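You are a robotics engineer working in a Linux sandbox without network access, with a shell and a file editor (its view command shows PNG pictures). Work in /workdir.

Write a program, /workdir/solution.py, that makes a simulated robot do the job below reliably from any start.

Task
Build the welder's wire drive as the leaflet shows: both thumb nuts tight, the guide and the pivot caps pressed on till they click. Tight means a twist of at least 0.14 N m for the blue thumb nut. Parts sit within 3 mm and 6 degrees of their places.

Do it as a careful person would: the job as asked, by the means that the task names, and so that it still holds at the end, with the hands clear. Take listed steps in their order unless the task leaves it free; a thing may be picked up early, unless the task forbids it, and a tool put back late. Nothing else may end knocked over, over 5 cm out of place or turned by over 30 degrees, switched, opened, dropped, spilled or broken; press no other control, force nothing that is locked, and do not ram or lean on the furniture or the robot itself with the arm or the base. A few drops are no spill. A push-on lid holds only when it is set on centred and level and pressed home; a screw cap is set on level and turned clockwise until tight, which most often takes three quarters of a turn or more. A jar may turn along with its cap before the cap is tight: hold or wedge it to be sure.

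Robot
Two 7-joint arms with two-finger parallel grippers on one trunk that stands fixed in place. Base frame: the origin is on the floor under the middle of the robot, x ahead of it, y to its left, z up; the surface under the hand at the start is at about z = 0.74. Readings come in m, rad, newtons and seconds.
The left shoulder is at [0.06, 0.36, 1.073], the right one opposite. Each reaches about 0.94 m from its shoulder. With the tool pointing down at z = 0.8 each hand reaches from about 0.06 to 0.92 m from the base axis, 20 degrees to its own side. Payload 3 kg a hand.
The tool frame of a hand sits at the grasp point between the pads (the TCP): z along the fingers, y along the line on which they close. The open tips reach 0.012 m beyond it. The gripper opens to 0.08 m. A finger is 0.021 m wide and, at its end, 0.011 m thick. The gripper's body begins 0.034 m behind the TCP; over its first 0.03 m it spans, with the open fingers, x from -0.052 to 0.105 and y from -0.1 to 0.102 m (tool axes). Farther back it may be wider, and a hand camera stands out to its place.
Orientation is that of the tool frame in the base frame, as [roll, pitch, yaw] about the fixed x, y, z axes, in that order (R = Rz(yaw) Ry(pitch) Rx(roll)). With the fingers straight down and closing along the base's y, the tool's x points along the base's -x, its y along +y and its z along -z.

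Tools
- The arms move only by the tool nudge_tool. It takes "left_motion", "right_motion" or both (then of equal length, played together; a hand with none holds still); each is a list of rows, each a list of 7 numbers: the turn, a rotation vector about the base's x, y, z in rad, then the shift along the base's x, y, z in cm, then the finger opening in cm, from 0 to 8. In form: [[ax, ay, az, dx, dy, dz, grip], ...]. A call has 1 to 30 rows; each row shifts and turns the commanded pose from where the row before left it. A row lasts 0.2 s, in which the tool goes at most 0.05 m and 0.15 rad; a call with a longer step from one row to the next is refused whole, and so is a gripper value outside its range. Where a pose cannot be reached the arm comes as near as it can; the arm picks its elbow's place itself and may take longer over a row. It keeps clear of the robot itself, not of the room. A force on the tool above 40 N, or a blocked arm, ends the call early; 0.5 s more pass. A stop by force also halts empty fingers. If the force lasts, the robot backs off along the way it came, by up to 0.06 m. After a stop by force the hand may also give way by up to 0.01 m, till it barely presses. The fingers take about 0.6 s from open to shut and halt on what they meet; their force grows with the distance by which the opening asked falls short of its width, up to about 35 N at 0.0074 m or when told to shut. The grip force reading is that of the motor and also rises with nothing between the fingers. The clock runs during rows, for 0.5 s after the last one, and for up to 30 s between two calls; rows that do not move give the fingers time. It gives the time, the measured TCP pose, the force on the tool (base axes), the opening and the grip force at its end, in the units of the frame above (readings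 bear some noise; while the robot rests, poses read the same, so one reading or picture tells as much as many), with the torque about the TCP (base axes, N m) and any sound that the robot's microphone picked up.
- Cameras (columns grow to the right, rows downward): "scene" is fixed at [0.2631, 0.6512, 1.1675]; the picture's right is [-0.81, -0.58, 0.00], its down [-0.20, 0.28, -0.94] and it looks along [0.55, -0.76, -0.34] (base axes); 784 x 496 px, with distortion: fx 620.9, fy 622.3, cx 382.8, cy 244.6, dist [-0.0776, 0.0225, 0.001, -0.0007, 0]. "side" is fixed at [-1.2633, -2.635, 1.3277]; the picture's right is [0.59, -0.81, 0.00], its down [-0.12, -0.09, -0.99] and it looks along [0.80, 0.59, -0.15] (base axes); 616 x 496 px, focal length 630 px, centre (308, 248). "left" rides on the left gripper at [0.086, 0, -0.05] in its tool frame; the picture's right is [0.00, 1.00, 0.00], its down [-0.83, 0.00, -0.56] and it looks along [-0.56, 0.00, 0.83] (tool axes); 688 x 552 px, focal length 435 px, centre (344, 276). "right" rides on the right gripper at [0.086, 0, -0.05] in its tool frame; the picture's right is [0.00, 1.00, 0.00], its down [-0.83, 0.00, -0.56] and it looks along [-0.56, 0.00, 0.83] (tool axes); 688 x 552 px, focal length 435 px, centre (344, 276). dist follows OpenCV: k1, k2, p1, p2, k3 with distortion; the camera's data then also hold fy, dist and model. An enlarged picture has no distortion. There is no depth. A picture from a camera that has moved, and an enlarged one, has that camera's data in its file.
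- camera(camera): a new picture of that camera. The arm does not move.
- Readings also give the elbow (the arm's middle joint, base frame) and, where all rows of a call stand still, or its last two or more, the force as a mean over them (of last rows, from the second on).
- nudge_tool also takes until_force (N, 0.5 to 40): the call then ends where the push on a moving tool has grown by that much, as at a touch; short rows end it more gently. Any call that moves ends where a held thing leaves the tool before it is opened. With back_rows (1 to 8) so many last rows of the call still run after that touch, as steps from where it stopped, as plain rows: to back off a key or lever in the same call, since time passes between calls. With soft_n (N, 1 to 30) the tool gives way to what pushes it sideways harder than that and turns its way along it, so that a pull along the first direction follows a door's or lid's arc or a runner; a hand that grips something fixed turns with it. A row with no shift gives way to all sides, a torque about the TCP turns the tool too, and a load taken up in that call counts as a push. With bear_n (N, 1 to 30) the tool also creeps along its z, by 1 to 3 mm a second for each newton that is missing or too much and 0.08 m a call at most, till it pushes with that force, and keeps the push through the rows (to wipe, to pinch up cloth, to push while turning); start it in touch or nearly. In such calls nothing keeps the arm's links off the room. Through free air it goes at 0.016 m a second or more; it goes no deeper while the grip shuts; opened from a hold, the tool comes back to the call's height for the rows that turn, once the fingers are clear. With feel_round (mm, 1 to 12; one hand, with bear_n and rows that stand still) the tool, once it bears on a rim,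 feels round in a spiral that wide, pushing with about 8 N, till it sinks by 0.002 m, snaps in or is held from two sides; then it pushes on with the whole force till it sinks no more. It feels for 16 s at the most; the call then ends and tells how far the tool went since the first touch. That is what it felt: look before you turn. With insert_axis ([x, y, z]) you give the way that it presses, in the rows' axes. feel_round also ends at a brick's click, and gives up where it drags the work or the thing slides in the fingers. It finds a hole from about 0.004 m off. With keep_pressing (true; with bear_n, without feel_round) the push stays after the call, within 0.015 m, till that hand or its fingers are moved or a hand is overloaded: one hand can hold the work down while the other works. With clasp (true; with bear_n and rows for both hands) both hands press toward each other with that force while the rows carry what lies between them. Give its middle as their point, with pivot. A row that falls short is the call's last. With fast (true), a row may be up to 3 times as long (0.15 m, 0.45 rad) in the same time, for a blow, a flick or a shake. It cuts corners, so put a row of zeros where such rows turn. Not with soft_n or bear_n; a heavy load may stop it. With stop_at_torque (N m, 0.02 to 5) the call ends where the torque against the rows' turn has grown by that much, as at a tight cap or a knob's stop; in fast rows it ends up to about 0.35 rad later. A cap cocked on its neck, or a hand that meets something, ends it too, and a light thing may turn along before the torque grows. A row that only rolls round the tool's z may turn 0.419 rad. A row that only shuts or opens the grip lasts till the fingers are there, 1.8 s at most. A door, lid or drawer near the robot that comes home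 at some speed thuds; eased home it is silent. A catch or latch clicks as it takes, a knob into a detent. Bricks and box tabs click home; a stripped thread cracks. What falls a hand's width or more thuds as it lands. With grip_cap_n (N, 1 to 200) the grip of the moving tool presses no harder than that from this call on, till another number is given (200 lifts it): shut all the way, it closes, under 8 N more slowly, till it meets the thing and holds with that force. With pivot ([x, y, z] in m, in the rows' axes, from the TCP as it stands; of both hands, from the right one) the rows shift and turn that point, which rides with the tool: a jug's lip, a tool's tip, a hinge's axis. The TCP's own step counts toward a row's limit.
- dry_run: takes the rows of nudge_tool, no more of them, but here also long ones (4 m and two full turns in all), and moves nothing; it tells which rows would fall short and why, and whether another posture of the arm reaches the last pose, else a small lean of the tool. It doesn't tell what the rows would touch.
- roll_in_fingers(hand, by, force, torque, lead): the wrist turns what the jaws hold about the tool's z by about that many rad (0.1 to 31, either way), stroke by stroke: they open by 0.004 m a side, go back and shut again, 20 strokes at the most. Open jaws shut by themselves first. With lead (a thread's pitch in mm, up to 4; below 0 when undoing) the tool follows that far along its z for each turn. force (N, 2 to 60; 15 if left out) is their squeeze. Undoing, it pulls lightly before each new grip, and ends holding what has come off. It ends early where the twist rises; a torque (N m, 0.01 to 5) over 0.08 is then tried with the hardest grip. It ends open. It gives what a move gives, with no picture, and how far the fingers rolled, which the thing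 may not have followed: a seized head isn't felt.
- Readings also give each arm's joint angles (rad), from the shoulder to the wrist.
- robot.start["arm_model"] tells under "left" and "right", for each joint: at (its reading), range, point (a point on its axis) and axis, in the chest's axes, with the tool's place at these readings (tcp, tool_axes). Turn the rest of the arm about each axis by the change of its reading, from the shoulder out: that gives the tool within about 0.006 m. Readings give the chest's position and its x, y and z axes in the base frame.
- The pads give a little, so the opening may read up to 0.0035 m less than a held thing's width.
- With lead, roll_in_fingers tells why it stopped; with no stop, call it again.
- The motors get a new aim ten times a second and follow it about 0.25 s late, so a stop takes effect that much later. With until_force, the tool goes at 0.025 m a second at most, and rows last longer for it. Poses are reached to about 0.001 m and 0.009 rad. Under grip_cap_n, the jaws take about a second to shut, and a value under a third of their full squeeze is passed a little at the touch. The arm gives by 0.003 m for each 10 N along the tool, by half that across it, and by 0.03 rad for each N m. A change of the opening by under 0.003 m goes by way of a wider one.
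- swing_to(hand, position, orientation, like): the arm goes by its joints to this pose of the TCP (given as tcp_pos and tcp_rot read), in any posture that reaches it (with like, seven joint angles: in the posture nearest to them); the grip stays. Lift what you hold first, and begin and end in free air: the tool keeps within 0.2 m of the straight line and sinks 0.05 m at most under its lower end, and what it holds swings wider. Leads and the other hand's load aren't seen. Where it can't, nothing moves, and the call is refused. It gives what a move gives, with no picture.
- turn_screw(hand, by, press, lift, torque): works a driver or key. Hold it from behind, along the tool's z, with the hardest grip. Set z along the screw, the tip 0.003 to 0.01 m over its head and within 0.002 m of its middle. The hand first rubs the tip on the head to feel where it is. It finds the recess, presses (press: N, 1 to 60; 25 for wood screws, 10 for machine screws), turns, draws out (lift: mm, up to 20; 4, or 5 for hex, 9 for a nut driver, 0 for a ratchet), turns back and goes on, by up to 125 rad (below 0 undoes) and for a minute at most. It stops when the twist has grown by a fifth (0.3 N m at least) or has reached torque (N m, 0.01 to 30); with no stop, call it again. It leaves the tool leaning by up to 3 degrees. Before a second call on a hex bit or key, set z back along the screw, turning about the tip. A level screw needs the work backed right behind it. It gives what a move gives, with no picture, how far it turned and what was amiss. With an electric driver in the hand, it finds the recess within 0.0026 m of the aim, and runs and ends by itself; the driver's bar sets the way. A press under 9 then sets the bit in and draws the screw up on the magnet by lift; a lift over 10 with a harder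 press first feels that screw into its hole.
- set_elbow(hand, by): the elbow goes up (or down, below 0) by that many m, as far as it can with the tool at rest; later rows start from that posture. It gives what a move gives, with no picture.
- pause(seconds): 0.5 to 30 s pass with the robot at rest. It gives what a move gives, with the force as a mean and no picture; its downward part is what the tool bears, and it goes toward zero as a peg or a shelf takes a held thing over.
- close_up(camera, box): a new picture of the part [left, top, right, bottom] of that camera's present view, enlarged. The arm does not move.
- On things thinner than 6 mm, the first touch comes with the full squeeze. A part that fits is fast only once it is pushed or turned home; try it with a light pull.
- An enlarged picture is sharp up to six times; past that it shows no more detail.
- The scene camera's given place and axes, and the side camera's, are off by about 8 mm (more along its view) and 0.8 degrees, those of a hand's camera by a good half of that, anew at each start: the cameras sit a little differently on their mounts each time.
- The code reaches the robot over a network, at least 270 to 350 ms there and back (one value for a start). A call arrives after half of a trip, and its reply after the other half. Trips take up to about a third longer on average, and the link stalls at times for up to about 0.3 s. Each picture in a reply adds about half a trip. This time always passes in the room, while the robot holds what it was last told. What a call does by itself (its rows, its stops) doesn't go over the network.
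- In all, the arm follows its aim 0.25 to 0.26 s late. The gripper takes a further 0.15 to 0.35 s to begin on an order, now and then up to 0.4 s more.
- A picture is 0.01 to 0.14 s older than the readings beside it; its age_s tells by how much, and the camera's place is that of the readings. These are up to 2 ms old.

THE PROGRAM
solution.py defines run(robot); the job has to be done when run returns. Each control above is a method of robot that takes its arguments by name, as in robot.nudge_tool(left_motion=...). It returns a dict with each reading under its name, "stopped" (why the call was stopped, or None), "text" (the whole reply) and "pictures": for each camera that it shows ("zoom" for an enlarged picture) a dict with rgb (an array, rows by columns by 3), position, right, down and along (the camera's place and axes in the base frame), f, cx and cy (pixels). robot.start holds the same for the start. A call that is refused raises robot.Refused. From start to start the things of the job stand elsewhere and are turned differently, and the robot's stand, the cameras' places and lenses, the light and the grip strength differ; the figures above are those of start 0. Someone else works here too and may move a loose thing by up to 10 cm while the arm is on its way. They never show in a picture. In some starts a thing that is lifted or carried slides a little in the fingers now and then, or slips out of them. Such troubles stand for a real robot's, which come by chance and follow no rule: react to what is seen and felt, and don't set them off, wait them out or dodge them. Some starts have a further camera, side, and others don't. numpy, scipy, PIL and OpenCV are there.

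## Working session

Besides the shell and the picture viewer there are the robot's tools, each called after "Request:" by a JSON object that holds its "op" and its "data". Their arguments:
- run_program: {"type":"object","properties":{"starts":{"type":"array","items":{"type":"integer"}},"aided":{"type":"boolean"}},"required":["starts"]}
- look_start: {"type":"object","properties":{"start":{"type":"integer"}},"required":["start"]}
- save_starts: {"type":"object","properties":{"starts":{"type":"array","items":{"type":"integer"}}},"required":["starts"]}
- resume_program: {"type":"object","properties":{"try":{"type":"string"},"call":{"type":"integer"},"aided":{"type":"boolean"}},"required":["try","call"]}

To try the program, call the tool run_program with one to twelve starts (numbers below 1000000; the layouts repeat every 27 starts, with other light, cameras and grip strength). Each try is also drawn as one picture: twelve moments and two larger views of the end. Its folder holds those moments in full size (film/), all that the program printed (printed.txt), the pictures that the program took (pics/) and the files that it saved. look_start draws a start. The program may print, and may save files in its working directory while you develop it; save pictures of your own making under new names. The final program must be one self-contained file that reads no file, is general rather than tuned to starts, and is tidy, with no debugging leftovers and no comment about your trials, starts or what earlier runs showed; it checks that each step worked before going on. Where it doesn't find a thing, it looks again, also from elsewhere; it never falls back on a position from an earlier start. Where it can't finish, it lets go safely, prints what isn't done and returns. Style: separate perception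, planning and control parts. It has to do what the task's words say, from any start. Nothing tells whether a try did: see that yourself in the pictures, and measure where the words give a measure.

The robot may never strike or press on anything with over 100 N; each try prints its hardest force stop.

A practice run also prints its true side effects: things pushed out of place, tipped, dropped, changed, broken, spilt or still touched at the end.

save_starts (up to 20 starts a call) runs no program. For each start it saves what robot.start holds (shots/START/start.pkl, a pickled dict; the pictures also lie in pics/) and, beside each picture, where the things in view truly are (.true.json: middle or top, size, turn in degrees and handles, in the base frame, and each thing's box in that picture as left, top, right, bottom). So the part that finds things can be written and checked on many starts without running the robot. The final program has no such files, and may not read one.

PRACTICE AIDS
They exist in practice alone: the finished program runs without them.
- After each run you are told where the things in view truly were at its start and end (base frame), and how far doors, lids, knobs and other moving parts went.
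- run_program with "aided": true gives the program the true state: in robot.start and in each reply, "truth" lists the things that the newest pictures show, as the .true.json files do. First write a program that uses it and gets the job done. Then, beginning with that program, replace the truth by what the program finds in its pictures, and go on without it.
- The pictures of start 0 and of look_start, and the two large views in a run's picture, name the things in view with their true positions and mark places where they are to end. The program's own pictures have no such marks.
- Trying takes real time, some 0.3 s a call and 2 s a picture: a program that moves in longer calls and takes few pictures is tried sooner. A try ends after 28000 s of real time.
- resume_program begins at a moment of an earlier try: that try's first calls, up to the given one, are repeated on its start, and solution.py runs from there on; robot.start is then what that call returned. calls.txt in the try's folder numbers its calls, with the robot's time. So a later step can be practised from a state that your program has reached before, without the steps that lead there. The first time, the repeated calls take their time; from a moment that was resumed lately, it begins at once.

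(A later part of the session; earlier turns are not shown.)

```bash
cd /workdir && ls -la . src tools runs && wc -l src/*.py && cat src/a_model.py
```

```text
.:
total 104
drwxr-xr-x 10 agent agent  4096 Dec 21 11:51 .
drwxr-xr-x 22 root  root   4096 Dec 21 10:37 ..
drwxr-xr-x  2 agent agent  4096 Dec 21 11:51 old
drwxr-xr-x  2 agent agent  4096 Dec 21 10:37 pics
drwxr-xr-x 19 agent agent  4096 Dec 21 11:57 runs
drwxr-xr-x 33 agent agent  4096 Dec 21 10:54 shots
-rw-r--r--  1 agent agent 62239 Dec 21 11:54 solution.py
drwxr-xr-x  2 agent agent  4096 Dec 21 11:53 src
drwxr-xr-x  3 agent agent  4096 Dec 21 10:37 start0
drwxr-xr-x  2 agent agent  4096 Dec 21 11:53 tools
drwxr-xr-x  2 agent agent  4096 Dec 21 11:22 v

runs:
total 76
drwxr-xr-x 19 agent agent 4096 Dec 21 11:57 .
drwxr-xr-x 10 agent agent 4096 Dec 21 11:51 ..
drwxr-xr-x  4 agent agent 4096 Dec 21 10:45 003_start8
drwxr-xr-x  4 agent agent 4096 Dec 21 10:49 004_start1
drwxr-xr-x  4 agent agent 4096 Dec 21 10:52 005_start1
drwxr-xr-x  4 agent agent 4096 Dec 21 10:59 007_start1
drwxr-xr-x  4 agent agent 4096 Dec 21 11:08 008_start9
drwxr-xr-x  4 agent agent 4096 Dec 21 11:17 009_start9
drwxr-xr-x  4 agent agent 4096 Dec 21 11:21 010_start27
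drwxr-xr-x  4 agent agent 4096 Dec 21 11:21 010_start32
drwxr-xr-x  4 agent agent 4096 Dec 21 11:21 010_start33
drwxr-xr-x  4 agent agent 4096 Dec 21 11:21 010_start35
drwxr-xr-x  4 agent agent 4096 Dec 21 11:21 010_start41
drwxr-xr-x  4 agent agent 4096 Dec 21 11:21 010_start46
drwxr-xr-x  4 agent agent 4096 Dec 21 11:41 011_start9
drwxr-xr-x  4 agent agent 4096 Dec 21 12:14 012_start1
drwxr-xr-x  4 agent agent 4096 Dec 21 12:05 012_start11
drwxr-xr-x  4 agent agent 4096 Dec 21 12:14 012_start24
drwxr-xr-x  4 agent agent 4096 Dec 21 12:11 012_start9

src:
total 80
drwxr-xr-x  2 agent agent  4096 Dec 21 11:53 .
drwxr-xr-x 10 agent agent  4096 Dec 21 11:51 ..
-rw-r--r--  1 agent agent  9644 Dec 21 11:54 a_model.py
-rw-r--r--  1 agent agent 20495 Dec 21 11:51 b_perception.py
-rw-r--r--  1 agent agent  9351 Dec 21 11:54 c_plan.py
-rw-r--r--  1 agent agent  6251 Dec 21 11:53 d_control.py
-rw-r--r--  1 agent agent 14405 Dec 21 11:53 e_job.py

tools:
total 104
drwxr-xr-x  2 agent agent  4096 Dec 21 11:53 .
drwxr-xr-x 10 agent agent  4096 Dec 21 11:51 ..
-rw-r--r--  1 agent agent  2093 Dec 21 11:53 dev.py
-rw-r--r--  1 agent agent  1257 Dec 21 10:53 lay.py
-rw-r--r--  1 agent agent 62239 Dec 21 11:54 lib.py
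-rw-r--r--  1 agent agent    83 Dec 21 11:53 mk.sh
-rw-r--r--  1 agent agent  1059 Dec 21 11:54 plansim.py
-rw-r--r--  1 agent agent   693 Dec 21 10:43 sheet.py
-rw-r--r--  1 agent agent   443 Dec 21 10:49 show.py
-rw-r--r--  1 agent agent   768 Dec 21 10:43 tab.py
-rw-r--r--  1 agent agent  2443 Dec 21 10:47 xlib.py
  257 src/a_model.py
  400 src/b_perception.py
  195 src/c_plan.py
  136 src/d_control.py
  301 src/e_job.py
 1289 total
"""Builds the welder's wire drive with a two-armed robot.

The file has five parts: the model (sizes of the robot and of the parts), perception,
planning, control, and the job that ties them together. Lengths are in metres.
"""
from dataclasses import dataclass, field, replace
from itertools import combinations

import cv2
import numpy as np
from scipy.ndimage import gaussian_filter1d, map_coordinates
from scipy.optimize import least_squares
from scipy.spatial.transform import Rotation

# ======================================================================================
# Model
# ======================================================================================

MM = 0.001
DEG = np.pi / 180
UP = np.array([0.0, 0.0, 1.0])

# The robot. Tool axes: z along the fingers, y along the closing line, x toward the camera.
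SHOULDER = {"left": np.array([0.06, 0.36, 1.073]), "right": np.array([0.06, -0.36, 1.073])}
YAW_RANGE = {"left": (-3.648, 2.077), "right": (-2.077, 3.648)}  # from the arm's bearing
ARM_LENGTH, WRIST_OFFSET, WRIST_TO_TCP = 0.719, 0.088, 0.207
TOOL_DOWN = np.diag([-1.0, 1.0, -1.0])
CAMERA_AT = np.array([0.086, 0.0, -0.0504])
CAMERA_ALONG = np.array([-0.5623, 0.0, 0.827])
TIP = 12 * MM
FINGER_HALF_WIDTH = 10.5 * MM
FULL_OPEN = 80 * MM

TABLE_Z = 0.74
BOARD_HEIGHT, BOARD_HALF = 20 * MM, 125 * MM
PLATE_HEIGHT, PLATE_HALF = 46 * MM, np.array([102, 66]) * MM

# The plate's frame: origin in the middle of its top face, x along its length, y to the motor.
SCREWS = np.array([[-90, -54, 1], [90, -54, 1], [90, 54, 1], [-90, 54, 1]]) * MM
SCREW_RADIUS = 3.5 * MM
THREAD_PITCH = 1 * MM


def rot_z(angle):
    c, s = np.cos(angle), np.sin(angle)
    return np.array([[c, -s, 0.0], [s, c, 0.0], [0.0, 0.0, 1.0]])


def rot_y(angle):
    c, s = np.cos(angle), np.sin(angle)
    return np.array([[c, 0.0, s], [0.0, 1.0, 0.0], [-s, 0.0, c]])


def wrap(angle, period=2 * np.pi):
    return (angle + period / 2) % period - period / 2


def norm(vector):
    return np.linalg.norm(vector, axis=-1)


def millimetres(*rows):
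    return tuple(tuple(value * MM for value in row) for row in rows)


@dataclass
class Pose:
    """Place and turn about the vertical of a thing that stands upright."""
    pos: np.ndarray
    yaw: float = 0.0

    def place(self, local):
        return self.pos + np.asarray(local) @ rot_z(self.yaw).T

    def local(self, points):
        return (np.asarray(points) - self.pos) @ rot_z(self.yaw)

    def raised(self, height):
        return replace(self, pos=self.pos + height * UP)


@dataclass
class ToolPose(Pose):
    """Pose of a hand. At yaw 0 its camera is on the robot's side; a positive lean
    swings the fingertips away from the camera, about the closing line."""
    lean: float = 0.0

    @property
    def axes(self):
        return rot_z(self.yaw) @ rot_y(-self.lean) @ TOOL_DOWN

    def shifted(self, shift):
        return replace(self, pos=self.pos + shift)

    def at_least(self, z):
        return self.raised(max(0.0, z - self.pos[2]))

    def blend(self, other, share):
        return ToolPose(self.pos + share * (other.pos - self.pos),
                        self.yaw + share * (other.yaw - self.yaw),
                        self.lean + share * (other.lean - self.lean))


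@dataclass(frozen=True)
class Grip:
    """A way to hold a part: the jaws' width, the height of the fingertips over its foot,
    the middle between the pads on its x axis, and the closing line's angle to its y axis
    (None: any)."""
    width: float
    tips: float
    offset: float = 0.0
    angle: float | None = None


@dataclass(frozen=True)
class Kind:
    """A kind of part. Its frame has the origin at the foot of its bore. `bulk` lists upright
    cylinders (x, y, radius, top) that cover it; `period` is the turn after which it looks
    the same (0: it is round)."""
    name: str
    height: float
    bulk: tuple
    grips: tuple
    period: float = 0.0


GEAR = Kind("black roll gear", 16 * MM, millimetres((0, 0, 24, 10), (0, 0, 10, 16)),
            (Grip(47.5 * MM, 2.5 * MM), Grip(20 * MM, 11.5 * MM)))
PINION = Kind("brass pinion", 21 * MM, millimetres((0, 0, 18, 10), (0, 0, 9, 21)), (Grip(18 * MM, 12.5 * MM),))
GUIDE = Kind("white wire guide", 28 * MM, millimetres((0, 0, 10.5, 28)),
             (Grip(15 * MM, 16 * MM, 0, 0.0), Grip(12 * MM, 21.5 * MM, 0, 90 * DEG)), np.pi)
ROLL = Kind("silver feed roll", 12 * MM, millimetres((0, 0, 18, 12)), (Grip(36 * MM, 2 * MM),))
NUT = Kind("blue thumb nut", 20 * MM, millimetres((0, 0, 13, 20)), (Grip(26 * MM, 9 * MM),))
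ARM = Kind("red pressure arm", 24 * MM,
           millimetres((0, 0, 10, 24), (15, 0, 9, 24), (25, 0, 9, 24), (35, 0, 9, 24), (45, 0, 8, 26), (45, 0, 13, 12)),
           (Grip(20 * MM, 12 * MM, 0, 0.0), Grip(15 * MM, 13.5 * MM, 34 * MM, 0.0),
            Grip(63 * MM, 13.5 * MM, 21.5 * MM, 90 * DEG)), 2 * np.pi)
CAP = Kind("yellow pivot cap", 14 * MM, millimetres((0, 0, 9, 14)), (Grip(18 * MM, 3 * MM),))


@dataclass(frozen=True)
class Seat:
    """Where a part belongs in the plate's frame, and the height of the pin that it goes on."""
    kind: Kind
    x: float
    y: float
    z: float
    pin_top: float
    yaw: float = 0.0

    def on(self, plate):
        return Pose(plate.place([self.x, self.y, self.z]), plate.yaw + self.yaw)

    def __str__(self):
        return f"{self.kind.name} at ({self.x / MM:.0f}, {self.y / MM:.0f}) mm on the plate"


def seat_of(kind, x, y, z, pin_top, yaw=0.0):
    return Seat(kind, x * MM, y * MM, z * MM, pin_top * MM, yaw * DEG)


# The leaflet's steps, in their order. An arm is aimed midway between its roll and its stop pin.
SEATS = (
    seat_of(GEAR, -30, -8, 0, 34), seat_of(GEAR, 30, -8, 0, 34),
    seat_of(PINION, 0, -32, 0, 18),
    seat_of(GUIDE, 0, 11, 6, 15),
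    seat_of(ROLL, -30, -8, 16, 34), seat_of(ROLL, 30, -8, 16, 34),
    seat_of(NUT, -30, -8, 28, 34), seat_of(NUT, 30, -8, 28, 34),
    seat_of(ARM, -75, 24.5, 16, 49, 0.8), seat_of(ARM, 75, 24.5, 16, 49, 179.2),
    seat_of(CAP, -75, 24.5, 40, 49), seat_of(CAP, 75, 24.5, 40, 49),
)

# What stands on the bare plate, and the plate itself with its motor, as (x, y, radius, top).
PLATE_PINS = millimetres((-30, -8, 5, 34), (30, -8, 5, 34), (0, -32, 4, 18), (-75, 24.5, 4, 49), (75, 24.5, 4, 49),
                         (-50, 36.5, 3, 38), (50, 36.5, 3, 38))
PLATE_BOSSES = millimetres((-75, 24.5, 10, 16), (75, 24.5, 10, 16))
PLATE_BULK = PLATE_PINS + PLATE_BOSSES + millimetres(
    (0, 11, 8, 15), (40, 80, 24, -4), (40, 102, 26, -4),
    *((sign * x, *rest) for sign in (-1, 1) for x, *rest in ((94, 4, 4.5, 28), (94, 12, 4.5, 28), (89, 8, 2.5, 24.5))),
    *((x, y, 24, 0) for x in np.linspace(-85, 85, 7) for y in np.linspace(-48, 48, 4)))
BOARD_BULK = millimetres(*((x, y, 21, 0) for x in np.linspace(-110, 110, 9) for y in np.linspace(-110, 110, 9)
                           if max(abs(x), abs(y)) == 110), (0, 0, 120, 0))


def placed_bulk(bulk, pose):
    """Cylinders of a thing as rows of (x, y, top, radius) in the base frame."""
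    bulk = np.array(bulk)
    return np.column_stack([pose.place(bulk[:, [0, 1, 3]]), bulk[:, 2]])


def gap_between(one, other):
    """The least level gap between two sets of placed cylinders."""
    return (norm(one[:, None, :2] - other[:, :2]) - one[:, None, 3] - other[:, 3]).min(initial=1.0)


@dataclass(eq=False)
class Part:
    kind: Kind
    pose: Pose

    @property
    def bulk(self):
        return placed_bulk(self.kind.bulk, self.pose)


@dataclass
class Hold:
    """How a part sits in a hand: its pose in the hand's level frame, at the lean that keeps it upright."""
    kind: Kind
    grip: Grip
    within: Pose
    lean: float

    def part_at(self, tool):
        return Pose(tool.place(self.within.pos), tool.yaw + self.within.yaw)

    def tool_at(self, pose, yaw):
        """The hand's pose that brings the part there, at a yaw near this one."""
        if self.kind.period:
            yaw += wrap(pose.yaw - self.within.yaw - yaw, self.kind.period)
        return ToolPose(pose.pos - rot_z(yaw) @ self.within.pos, yaw, self.lean)


@dataclass
class Bench:
    """What is known of the things on the table."""
    plate: Pose
    board: Pose | None = None
    loose: list = field(default_factory=list)
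    fitted: list = field(default_factory=list)

    @property
    def table_z(self):
        return self.plate.pos[2] - PLATE_HEIGHT

    def corners(self):
        signs = np.array([[1, 1, 0], [1, -1, 0], [-1, -1, 0], [-1, 1, 0]])
        return np.concatenate([self.plate.place(signs * np.r_[PLATE_HALF, 0]), self.board.place(signs * BOARD_HALF)])

    def on_surface(self, points):
        """The points, set down on the plate, the board or the table."""
        on_plate = (np.abs(self.plate.local(points)[..., :2]) < PLATE_HALF).all(axis=-1)
        on_board = (np.abs(self.board.local(points)[..., :2]) < BOARD_HALF).all(axis=-1)
        z = np.select([on_plate, on_board], [self.plate.pos[2], self.board.pos[2]], self.table_z)
        return np.concatenate([points[..., :2], z[..., None]], axis=-1)

    def obstacles(self, but=None):
        fitted = [placed_bulk(seat.kind.bulk, seat.on(self.plate)) for seat in self.fitted]
        loose = [part.bulk for part in self.loose if part is not but]
        return np.concatenate([placed_bulk(PLATE_BULK, self.plate), placed_bulk(BOARD_BULK, self.board), *fitted, *loose])

    def missing(self):
        """The kinds of the parts that are neither fitted nor known to stand somewhere."""
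        kinds = [seat.kind for seat in SEATS if seat not in self.fitted]
        for part in self.loose:
            kinds.remove(part.kind)
        return kinds
```

```bash
cd /workdir && cat src/b_perception.py
```

```text
# ======================================================================================
# Perception
# ======================================================================================

class View:
    """A picture of a hand camera. `mount` corrects the camera's given place (three shifts
    and three turns in its own axes). Pixel (0, 0) is the middle of the first pixel."""

    def __init__(self, picture, mount=np.zeros(6)):
        self.picture = picture
        self.rgb = picture["rgb"]
        self.f = picture["f"]
        self.centre = np.array([picture["cx"], picture["cy"]]) - 0.5
        u, _, vt = np.linalg.svd(np.column_stack([picture["right"], picture["down"], picture["along"]]))
        self.origin = np.asarray(picture["position"]) + u @ vt @ mount[:3]
        self.axes = u @ vt @ cv2.Rodrigues(mount[3:])[0]
        self.derived = {}

    def scale(self, point):
        """Pixels to the metre at this point."""
        return self.f / max((point - self.origin) @ self.axes[:, 2], 0.03)

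    def project(self, points):
        q = (np.asarray(points) - self.origin) @ self.axes
        return self.centre + self.f * q[..., :2] / np.maximum(q[..., 2:], 1e-3)

    def to_level(self, pixels, z):
        q = (np.asarray(pixels, float) - self.centre) / self.f
        rays = np.concatenate([q, np.ones_like(q[..., :1])], axis=-1) @ self.axes.T
        return self.origin + rays * (z - self.origin[2]) / np.minimum(rays[..., 2:], -1e-3)

    def inside(self, pixels, margin=0):
        height, width = self.rgb.shape[:2]
        u, v = pixels[..., 0], pixels[..., 1]
        return (u >= margin) & (u <= width - 1 - margin) & (v >= margin) & (v <= height - 1 - margin)

    def remembered(self, make, *settings):
        """The image that `make` derives from this picture; it is made only once."""
        if (make, settings) not in self.derived:
            self.derived[make, settings] = make(self.rgb, *settings)
        return self.derived[make, settings]

    def edges(self, point):
        """The picture's edge field, at a blur that suits things near this point."""
        return self.remembered(edge_field, max(1.0, round(2 * 0.6 * MM * self.scale(point)) / 2))


def pick(image, pixels):
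    """The values of an image at the pixels nearest to these."""
    u, v = (np.clip(np.rint(pixels[..., k]).astype(int), 0, image.shape[1 - k] - 1) for k in range(2))
    return image[v, u]


def tones(rgb, blur):
    """The picture with its dark tones spread out, blurred by so many pixels."""
    return cv2.GaussianBlur(np.sqrt(rgb.astype(np.float32) + 6), (0, 0), blur)


def edge_field(rgb, blur):
    """For each pixel a complex number: the edge's strength (under 1) at twice its normal's angle."""
    image = tones(rgb, blur)
    du, dv = (cv2.Sobel(image, cv2.CV_32F, *order) * blur / 8 for order in ((1, 0), (0, 1)))
    doubled = (du ** 2 - dv ** 2).sum(axis=2) + 2j * (du * dv).sum(axis=2)
    strength = np.sqrt(np.abs(doubled))
    return doubled / np.maximum(strength, 1e-6) / (strength + 0.3)


def colour_mask(rgb, bounds):
    """Where (red over green, blue over green, brightness) lie within the bounds."""
    red, green, blue = cv2.split(cv2.GaussianBlur(rgb, (0, 0), 0.8).astype(np.float32) + 2)
    return cv2.inRange(cv2.merge([red / green, blue / green, (red + green + blue) / 3 - 2]), *bounds) // 255


# ---- outlines and their fit to a picture ---------------------------------------------

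def ring(radius, z, x=0.0, y=0.0, span=(0, 360)):
    """Rows of (point, tangent) along a level circle, from sizes in mm."""
    count = int(np.clip(3 * radius, 20, 44) * (span[1] - span[0]) / 360)
    angle = (span[0] + (span[1] - span[0]) * (np.arange(count) + 0.5) / count) * DEG
    out = np.column_stack([np.cos(angle), np.sin(angle), 0 * angle])
    return np.stack([(radius * out + [x, y, z]) * MM, np.cross(UP, out)], axis=1)


def stroke(start, end, count=9):
    start, end = np.array(start, float), np.array(end, float)
    points = start + np.linspace(0.12, 0.88, count)[:, None] * (end - start)
    return np.stack([points * MM, np.tile((end - start) / norm(end - start), (count, 1))], axis=1)


def box_rim(half_x, half_y, z):
    corners = np.array([[half_x, -half_y, z], [half_x, half_y, z], [-half_x, half_y, z], [-half_x, -half_y, z]])
    return np.concatenate([stroke(corners[k], corners[(k + 1) % 4]) for k in range(4)])


def project_outline(view, outline, pos, axes):
    """Pixels and unit normals of an outline that has this place and these axes, and which are in view."""
    points = outline[:, 0] @ axes.T + np.asarray(pos)[..., None, :]
    pixels = view.project(points)
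    along = view.project(points + 0.2 * MM * outline[:, 1] @ axes.T) - pixels
    normals = along[..., ::-1] * [1, -1] / np.maximum(norm(along), 1e-9)[..., None]
    return pixels, normals, view.inside(pixels, 2)


def outline_score(view, edges, outline, places, axes):
    """From 0 (no edges along the outline) toward 1, for each of the places."""
    pixels, normals, seen = project_outline(view, outline, places, axes)
    match = (pick(edges, pixels) * (normals[..., 0] - 1j * normals[..., 1]) ** 2).real
    return (match * seen).sum(axis=-1) / np.maximum(seen.sum(axis=-1), 0.4 * len(outline))


def nearest_edges(image, pixels, normals, reach):
    """For each pixel, the offset along its normal of a strong edge close by, and a weight."""
    offsets = np.linspace(-2.5 * reach, 2.5 * reach, 41)
    step = offsets[1] - offsets[0]
    where = np.moveaxis(pixels[:, None] + offsets[:, None] * normals[:, None], -1, 0)[::-1]
    profile = np.stack([map_coordinates(image[..., k], where, order=1, mode="nearest") for k in range(3)], axis=-1)
    slope = norm(gaussian_filter1d(profile, max(0.7 / step, 0.8), axis=1, order=1, mode="nearest")) / step
    peak = (slope[:, 1:-1] >= slope[:, :-2]) & (slope[:, 1:-1] > slope[:, 2:])
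    merit = np.sqrt(slope[:, 1:-1]) * np.exp(-0.5 * (offsets[1:-1] / reach) ** 2) * peak
    best = merit.argmax(axis=1) + 1
    before, at, after = (slope[np.arange(len(pixels)), best + k] for k in (-1, 0, 1))
    refined = offsets[best] + 0.5 * step * (before - after) / np.minimum(before - 2 * at + after, -1e-9)
    found = merit.max(axis=1) > 0
    return np.where(found, refined, 0), found * at / (at + 0.15)


def polish(view, outline, placement, start, spread):
    """Fits the numbers that `placement` turns into (place, axes), so that the outline lies on
    the picture's edges; they are expected within `spread` of zero."""
    x, spread = np.array(start, float), np.array(spread)
    scale = view.scale(placement(x)[0])
    tight = max(0.2 * MM * scale, 0.5)
    for reach in (1.0 * MM, 0.6 * MM, 0.4 * MM):
        pixels, normals, seen = project_outline(view, outline, *placement(x))
        if seen.sum() < 10:
            break
        pixels, normals, used = pixels[seen], normals[seen], outline[seen, 0]
        offsets, weights = nearest_edges(view.remembered(tones, 0.8), pixels, normals, max(reach * scale, 1.0))

        def residuals(x):
            pos, axes = placement(x)
            gaps = ((view.project(pos + used @ axes.T) - pixels) * normals).sum(axis=1) - offsets
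            return np.r_[weights * np.arcsinh(gaps / tight), x / spread]

        x = least_squares(residuals, x, x_scale=spread, ftol=1e-4).x
    return x


def calibrate(sightings, points_of, start):
    """Fits a camera's mount and the numbers that `points_of` turns into points, to several
    (picture, {point's index: pixel}). Gives both, and the typical residual in pixels."""
    def residuals(x):
        points = points_of(x[6:])
        errors = [View(picture, x[:6]).project(points[list(pixels)]) - np.array(list(pixels.values()))
                  for picture, pixels in sightings if pixels]
        return np.r_[np.concatenate(errors).ravel(), 0.1 * x[:3] / (6 * MM), 0.1 * x[3:6] / (0.5 * DEG)]

    fit = least_squares(residuals, np.r_[np.zeros(6), start], x_scale=MM, loss="soft_l1", f_scale=0.3, ftol=1e-6)
    return fit.x[:6], fit.x[6:], 1.5 * np.median(np.abs(fit.fun[:-6]))


# ---- the parts -----------------------------------------------------------------------

@dataclass(frozen=True)
class Look:
    """How a kind of part shows: the least score that counts as a match, the bounds of its
    colour, points on its top that have this colour, and its edges."""
    least: float
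    colour: tuple
    face: np.ndarray
    outline: np.ndarray


def look_of(least, colour, face, *edges):
    return Look(least, colour, np.array(face, float) * MM, np.concatenate(edges))


def cross(radius, z):
    return [(radius, 0, z), (-radius, 0, z), (0, radius, z), (0, -radius, z)]


BLACK = ((0.7, 0.75, 0), (1.35, 1.5, 125))
RED = ((1.7, 0.5, 20), (9, 2, 255))
BRASS = ((0.95, 0.1, 40), (1.7, 0.82, 255))
PALE = ((0.8, 0.84, 70), (1.2, 1.25, 255))
BLUE = ((0.3, 1.2, 30), (1.0, 3, 255))
YELLOW = ((1.0, 0.05, 50), (1.6, 0.5, 255))
WOOD = ((1.07, 0.5, 45), (1.5, 0.85, 255))
LOOKS = {
    GEAR: look_of(0.28, BLACK, cross(7.7, 16) + cross(15, 10), ring(19.3, 10), ring(9.8, 16), ring(5.3, 16)),
    PINION: look_of(0.38, BRASS, cross(6.6, 21), ring(13.3, 10), ring(8.9, 21), ring(4.3, 21)),
    GUIDE: look_of(0.52, PALE, cross(3.5, 28) + [(0, 0, 28)], box_rim(5.8, 7.3, 27.6)),
    ROLL: look_of(0.45, PALE, cross(12, 12), ring(17.7, 12), ring(5.6, 12)),
    NUT: look_of(0.4, BLUE, cross(9, 20) + [(0, 0, 20)], ring(12.5, 19.3)),
    ARM: look_of(0.45, RED, [(34, 0, 23), (15, 0, 23)] + cross(8.2, 24),
                 ring(9.8, 24, span=(50, 310)), ring(4.2, 24), ring(3.8, 26, 45), ring(7.4, 23, 45, span=(-90, 90)),
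                 stroke((7, 7.4, 23), (47, 7.4, 23)), stroke((7, -7.4, 23), (47, -7.4, 23))),
    CAP: look_of(0.5, YELLOW, cross(5.5, 14) + [(0, 0, 14)], ring(8.8, 12.9)),
}


def grid_round(centre, radius, step):
    ticks = np.arange(-radius, radius + step, step)
    offsets = np.stack(np.meshgrid(ticks, ticks, [0.0]), axis=-1).reshape(-1, 3)
    return centre + offsets[norm(offsets) <= radius]


def search(view, kind, places, count=1, yaws=None):
    """The best poses of a kind of part among these places of its foot, with their scores."""
    look = LOOKS[kind]
    places = places[view.inside(view.project(places + kind.height * UP))]
    if not len(places):
        return []
    middle = places.mean(axis=0)
    mask, edges, scale = view.remembered(colour_mask, look.colour), view.edges(middle), view.scale(middle)
    busy = cv2.blur(np.float32(np.abs(edges) > 0.35), (int(26 * MM * scale),) * 2) > 0.01
    tinted = cv2.blur(np.float32(mask), (int(18 * MM * scale),) * 2) > 0.2
    places = places[pick(busy & tinted, view.project(places + kind.height * UP))]
    if yaws is None:
        yaws = np.arange(0, max(kind.period, 1e-3), 2 * MM / norm(look.outline[:, 0, :2]).max())
    rows = []
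    for yaw in yaws:
        kept, axes = places, rot_z(yaw)
        for point in look.face @ axes.T:
            pixels = view.project(kept + point)
            kept = kept[(pick(mask, pixels) > 0) | ~view.inside(pixels)]
        kept = kept[outline_score(view, edges, look.outline[::5], kept, axes) > 0.3 * look.least]
        rows.append(np.c_[kept, np.full(len(kept), yaw), outline_score(view, edges, look.outline, kept, axes)])
    rows, found = np.concatenate(rows), []
    while len(rows) and len(found) < count:
        best = rows[rows[:, 4].argmax()]
        found.append((Pose(best[:3], best[3]), best[4]))
        rows = rows[norm(rows[:, :2] - best[:2]) > 17 * MM]
    return found


def refine(view, kind, pose):
    """The pose of a standing part, fitted to the picture's edges."""
    def placement(x):
        return pose.pos + [x[0], x[1], 0], rot_z(pose.yaw + x[2] * (kind.period > 0))

    x = polish(view, LOOKS[kind].outline, placement, np.zeros(3), [3 * MM, 3 * MM, 5 * DEG])
    return Pose(placement(x)[0], pose.yaw + x[2])


def locate(view, kind, near, radius, turn=12 * DEG):
    """The pose of a part that stands within this radius and turn of a pose, or None."""
    yaws = near.yaw + np.arange(-turn, turn + DEG, 3 * DEG) if kind.period else None
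    for pose, score in search(view, kind, grid_round(near.pos, radius, 0.8 * MM), yaws=yaws):
        note("locate", kind, score, (pose.pos - near.pos) / MM)
        if score > LOOKS[kind].least:
            return refine(view, kind, pose)
    return None


def find_parts(view, places, wanted, taken=()):
    """The parts of the wanted kinds that stand at these places, clear of the parts already taken."""
    seen = [(score - LOOKS[kind].least, Part(kind, pose))
            for kind in dict.fromkeys(wanted) for pose, score in search(view, kind, places, 5)]
    parts = []
    for margin, part in sorted(seen, key=lambda pair: -pair[0]):
        room = wanted.count(part.kind) > sum(other.kind is part.kind for other in parts)
        if margin > 0 and room and all(gap_between(part.bulk, other.bulk) > -6 * MM for other in [*parts, *taken]):
            parts.append(Part(part.kind, refine(view, part.kind, part.pose)))
    return parts


def calibrate_on_parts(pictures, parts):
    """A camera's mount from several pictures of the same parts, and the residual in pixels."""
    mount, tops = np.zeros(6), np.array([part.pose.raised(part.kind.height).pos for part in parts])
    for radius in (16 * MM, 5 * MM):
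        sightings = []
        for picture in pictures:
            view, pixels = View(picture, mount), {}
            for k, (part, top) in enumerate(zip(parts, tops)):
                pose = locate(view, part.kind, Pose(top - part.kind.height * UP, part.pose.yaw), radius, 3 * DEG)
                if pose:
                    pixels[k] = view.project(pose.raised(part.kind.height).pos)
            sightings.append((picture, pixels))
        note("sightings", [len(pixels) for _, pixels in sightings])
        if sum(len(pixels) >= 3 for _, pixels in sightings) < 3:
            return mount, np.inf
        mount, x, residual = calibrate(sightings, lambda x: np.c_[x.reshape(-1, 2), tops[:, 2]], tops[:, :2].ravel())
        tops[:, :2] = x.reshape(-1, 2)
    return mount, residual


def shift_in_hand(view, hold, tool):
    """How a held part lies off its hold: (x, y, z) in the hand's level frame, and its pitch."""
    expected, look = hold.part_at(tool), LOOKS[hold.kind]

    def placement(x):
        axes = rot_z(tool.yaw) @ rot_y(x[3]) @ rot_z(hold.within.yaw)
        return expected.pos + rot_z(tool.yaw) @ x[:3] + hold.kind.height * (UP - axes[:, 2]), axes

    ticks = np.arange(-8, 8.1, 0.5) * MM
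    shifts = np.stack(np.meshgrid(ticks, [0.0], ticks), axis=-1).reshape(-1, 3)
    places = expected.pos + shifts @ rot_z(tool.yaw).T
    scores = outline_score(view, view.edges(expected.pos), look.outline, places, rot_z(expected.yaw))
    best = (scores - 0.01 * norm(shifts) / MM).argmax()
    note("hand score", scores[best], shifts[best] / MM)
    return polish(view, look.outline, placement, np.r_[shifts[best], 0], [3 * MM, 0.5 * MM, 3 * MM, 5 * DEG])


def height_over_seat(view, seat, plate):
    """How far a part on its pin stands over its seat, or None if it doesn't show there."""
    target = seat.on(plate)
    heights = np.arange(-4 * MM, seat.pin_top - seat.z + 4 * MM, 0.4 * MM)
    yaws = target.yaw + np.arange(-4, 5, 2) * DEG if seat.kind.period else None
    for pose, score in search(view, seat.kind, target.pos + heights[:, None] * UP, yaws=yaws):
        note("seat score", score, (pose.pos[2] - target.pos[2]) / MM, wrap(pose.yaw - target.yaw) / DEG)
        if score > 0.5 * LOOKS[seat.kind].least:
            return pose.pos[2] - target.pos[2]
    return None


# ---- the board -----------------------------------------------------------------------

def find_board(view, z):
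    """The pose of the parts board's top as far as it shows, and whether all of it does."""
    wood = cv2.morphologyEx(view.remembered(colour_mask, WOOD), cv2.MORPH_OPEN, np.ones((5, 5), np.uint8))
    contours, _ = cv2.findContours(wood, cv2.RETR_EXTERNAL, cv2.CHAIN_APPROX_SIMPLE)
    for contour in sorted(contours, key=cv2.contourArea, reverse=True):
        middle, sides, angle = cv2.minAreaRect(np.float32(view.to_level(contour[:, 0], z)[:, :2]))
        if min(sides) > 0.5 * BOARD_HALF and max(sides) < 2.5 * BOARD_HALF:
            return Pose(np.r_[middle, z], angle * DEG), np.allclose(sides, 2 * BOARD_HALF, atol=18 * MM)
    return None, False


# ---- the plate -----------------------------------------------------------------------

def find_screw_heads(view, z):
    """Pixels of the dark round spots that have the size of a screw head at this height."""
    grey = cv2.GaussianBlur(view.rgb.astype(np.float32).mean(axis=2), (0, 0), 0.7)
    reach = int(np.clip(5 * view.f * SCREW_RADIUS / (view.origin[2] - z), 15, 151)) | 1
    ground = cv2.morphologyEx(grey, cv2.MORPH_CLOSE, np.ones((reach, reach), np.uint8))
    count, labels, stats, _ = cv2.connectedComponentsWithStats(np.uint8(grey < 0.55 * ground))
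    heads = []
    for k in range(1, count):
        left, top, width, height, area = stats[k]
        if area < 12 or not view.inside(np.array([[left, top], [left + width, top + height]]), 5).all():
            continue
        window, corner = np.s_[top - 5:top + height + 5, left - 5:left + width + 5], np.array([left, top]) - 5
        core, patch = np.uint8(labels[window] == k), grey[window]
        spot = view.to_level(np.argwhere(core)[:, ::-1] + corner, z)[:, :2]
        radii = 2 * np.sqrt(np.maximum(np.linalg.eigvalsh(np.cov(spot.T)), 0)) / SCREW_RADIUS
        near = cv2.dilate(core, np.ones((5, 5), np.uint8))
        rim = cv2.dilate(core, np.ones((7, 7), np.uint8)) > near
        dark, light = np.percentile(patch[core > 0], 30), np.median(patch[rim])
        if radii[0] < 0.72 or radii[1] > 1.45 or dark > 0.5 * light or np.percentile(patch[rim], 5) < 0.65 * light:
            continue
        weight = np.clip(((light - patch) / (light - dark) - 0.25) / 0.5, 0, 1) * near
        rows, columns = np.indices(patch.shape)
        heads.append(np.array([(weight * columns).sum(), (weight * rows).sum()]) / weight.sum() + corner)
    return np.array(heads).reshape(-1, 2)


def fit_flat(local, seen):
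    """The upright pose that best lays the local points on the seen ones."""
    a, b = local - local.mean(axis=0), seen - seen.mean(axis=0)
    yaw = np.arctan2((a[:, 0] * b[:, 1] - a[:, 1] * b[:, 0]).sum(), (a[:, :2] * b[:, :2]).sum())
    return Pose(seen.mean(axis=0) - rot_z(yaw) @ local.mean(axis=0), yaw)


def plate_score(view, plate, fitted):
    """How well the plate's pins and the parts on them show at this pose."""
    eye = plate.local(view.origin) / MM
    pieces = [ring(radius, top, x, y) for x, y, radius, top in np.array(PLATE_BOSSES) / MM]
    for x, y, radius, top in np.array(PLATE_PINS) / MM:
        side = np.cross(UP, eye - [x, y, 0])
        side *= radius / max(norm(side), 1e-6)
        pieces += [stroke([x, y, 0.4 * top] + way, [x, y, 0.9 * top] + way, 5) for way in (side, -side)]
    for seat in {(seat.x, seat.y): seat for seat in fitted}.values():
        pieces.append(LOOKS[seat.kind].outline @ rot_z(seat.yaw).T + [[seat.x, seat.y, seat.z], [0, 0, 0]])
    return outline_score(view, view.edges(plate.pos), np.concatenate(pieces), plate.pos, rot_z(plate.yaw))


def find_plate(view, z, fitted, tolerance):
    """The plate's pose from two or more of its screws, and {screw's index: pixel}; or (None, {})."""
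    pixels = find_screw_heads(view, z + SCREWS[0, 2])
    spots = view.to_level(pixels, z + SCREWS[0, 2])
    best, result = 0.15, (None, {})
    for i, j in combinations(range(len(spots)), 2):
        for a, b in np.argwhere(np.abs(norm(SCREWS[:, None] - SCREWS) - norm(spots[i] - spots[j])) < tolerance):
            gaps = norm(fit_flat(SCREWS[[a, b]], spots[[i, j]]).place(SCREWS)[:, None] - spots)
            found = np.flatnonzero(gaps.min(axis=1) < 1.5 * tolerance)
            which = gaps[found].argmin(axis=1)
            pose = fit_flat(SCREWS[found], spots[which])
            score = plate_score(view, pose, fitted) * (1 + 0.3 * (len(found) - 2))
            if a != b and score > best:
                best, result = score, (pose, dict(zip(found, pixels[which])))
    note("plate score", best, list(map(int, result[1])))
    return result


def calibrate_on_plate(sightings, plate):
    mount, x, residual = calibrate(sightings, lambda x: Pose(x[:3], x[3]).place(SCREWS), np.r_[plate.pos, plate.yaw])
    return mount, Pose(x[:3], x[3]), residual
```

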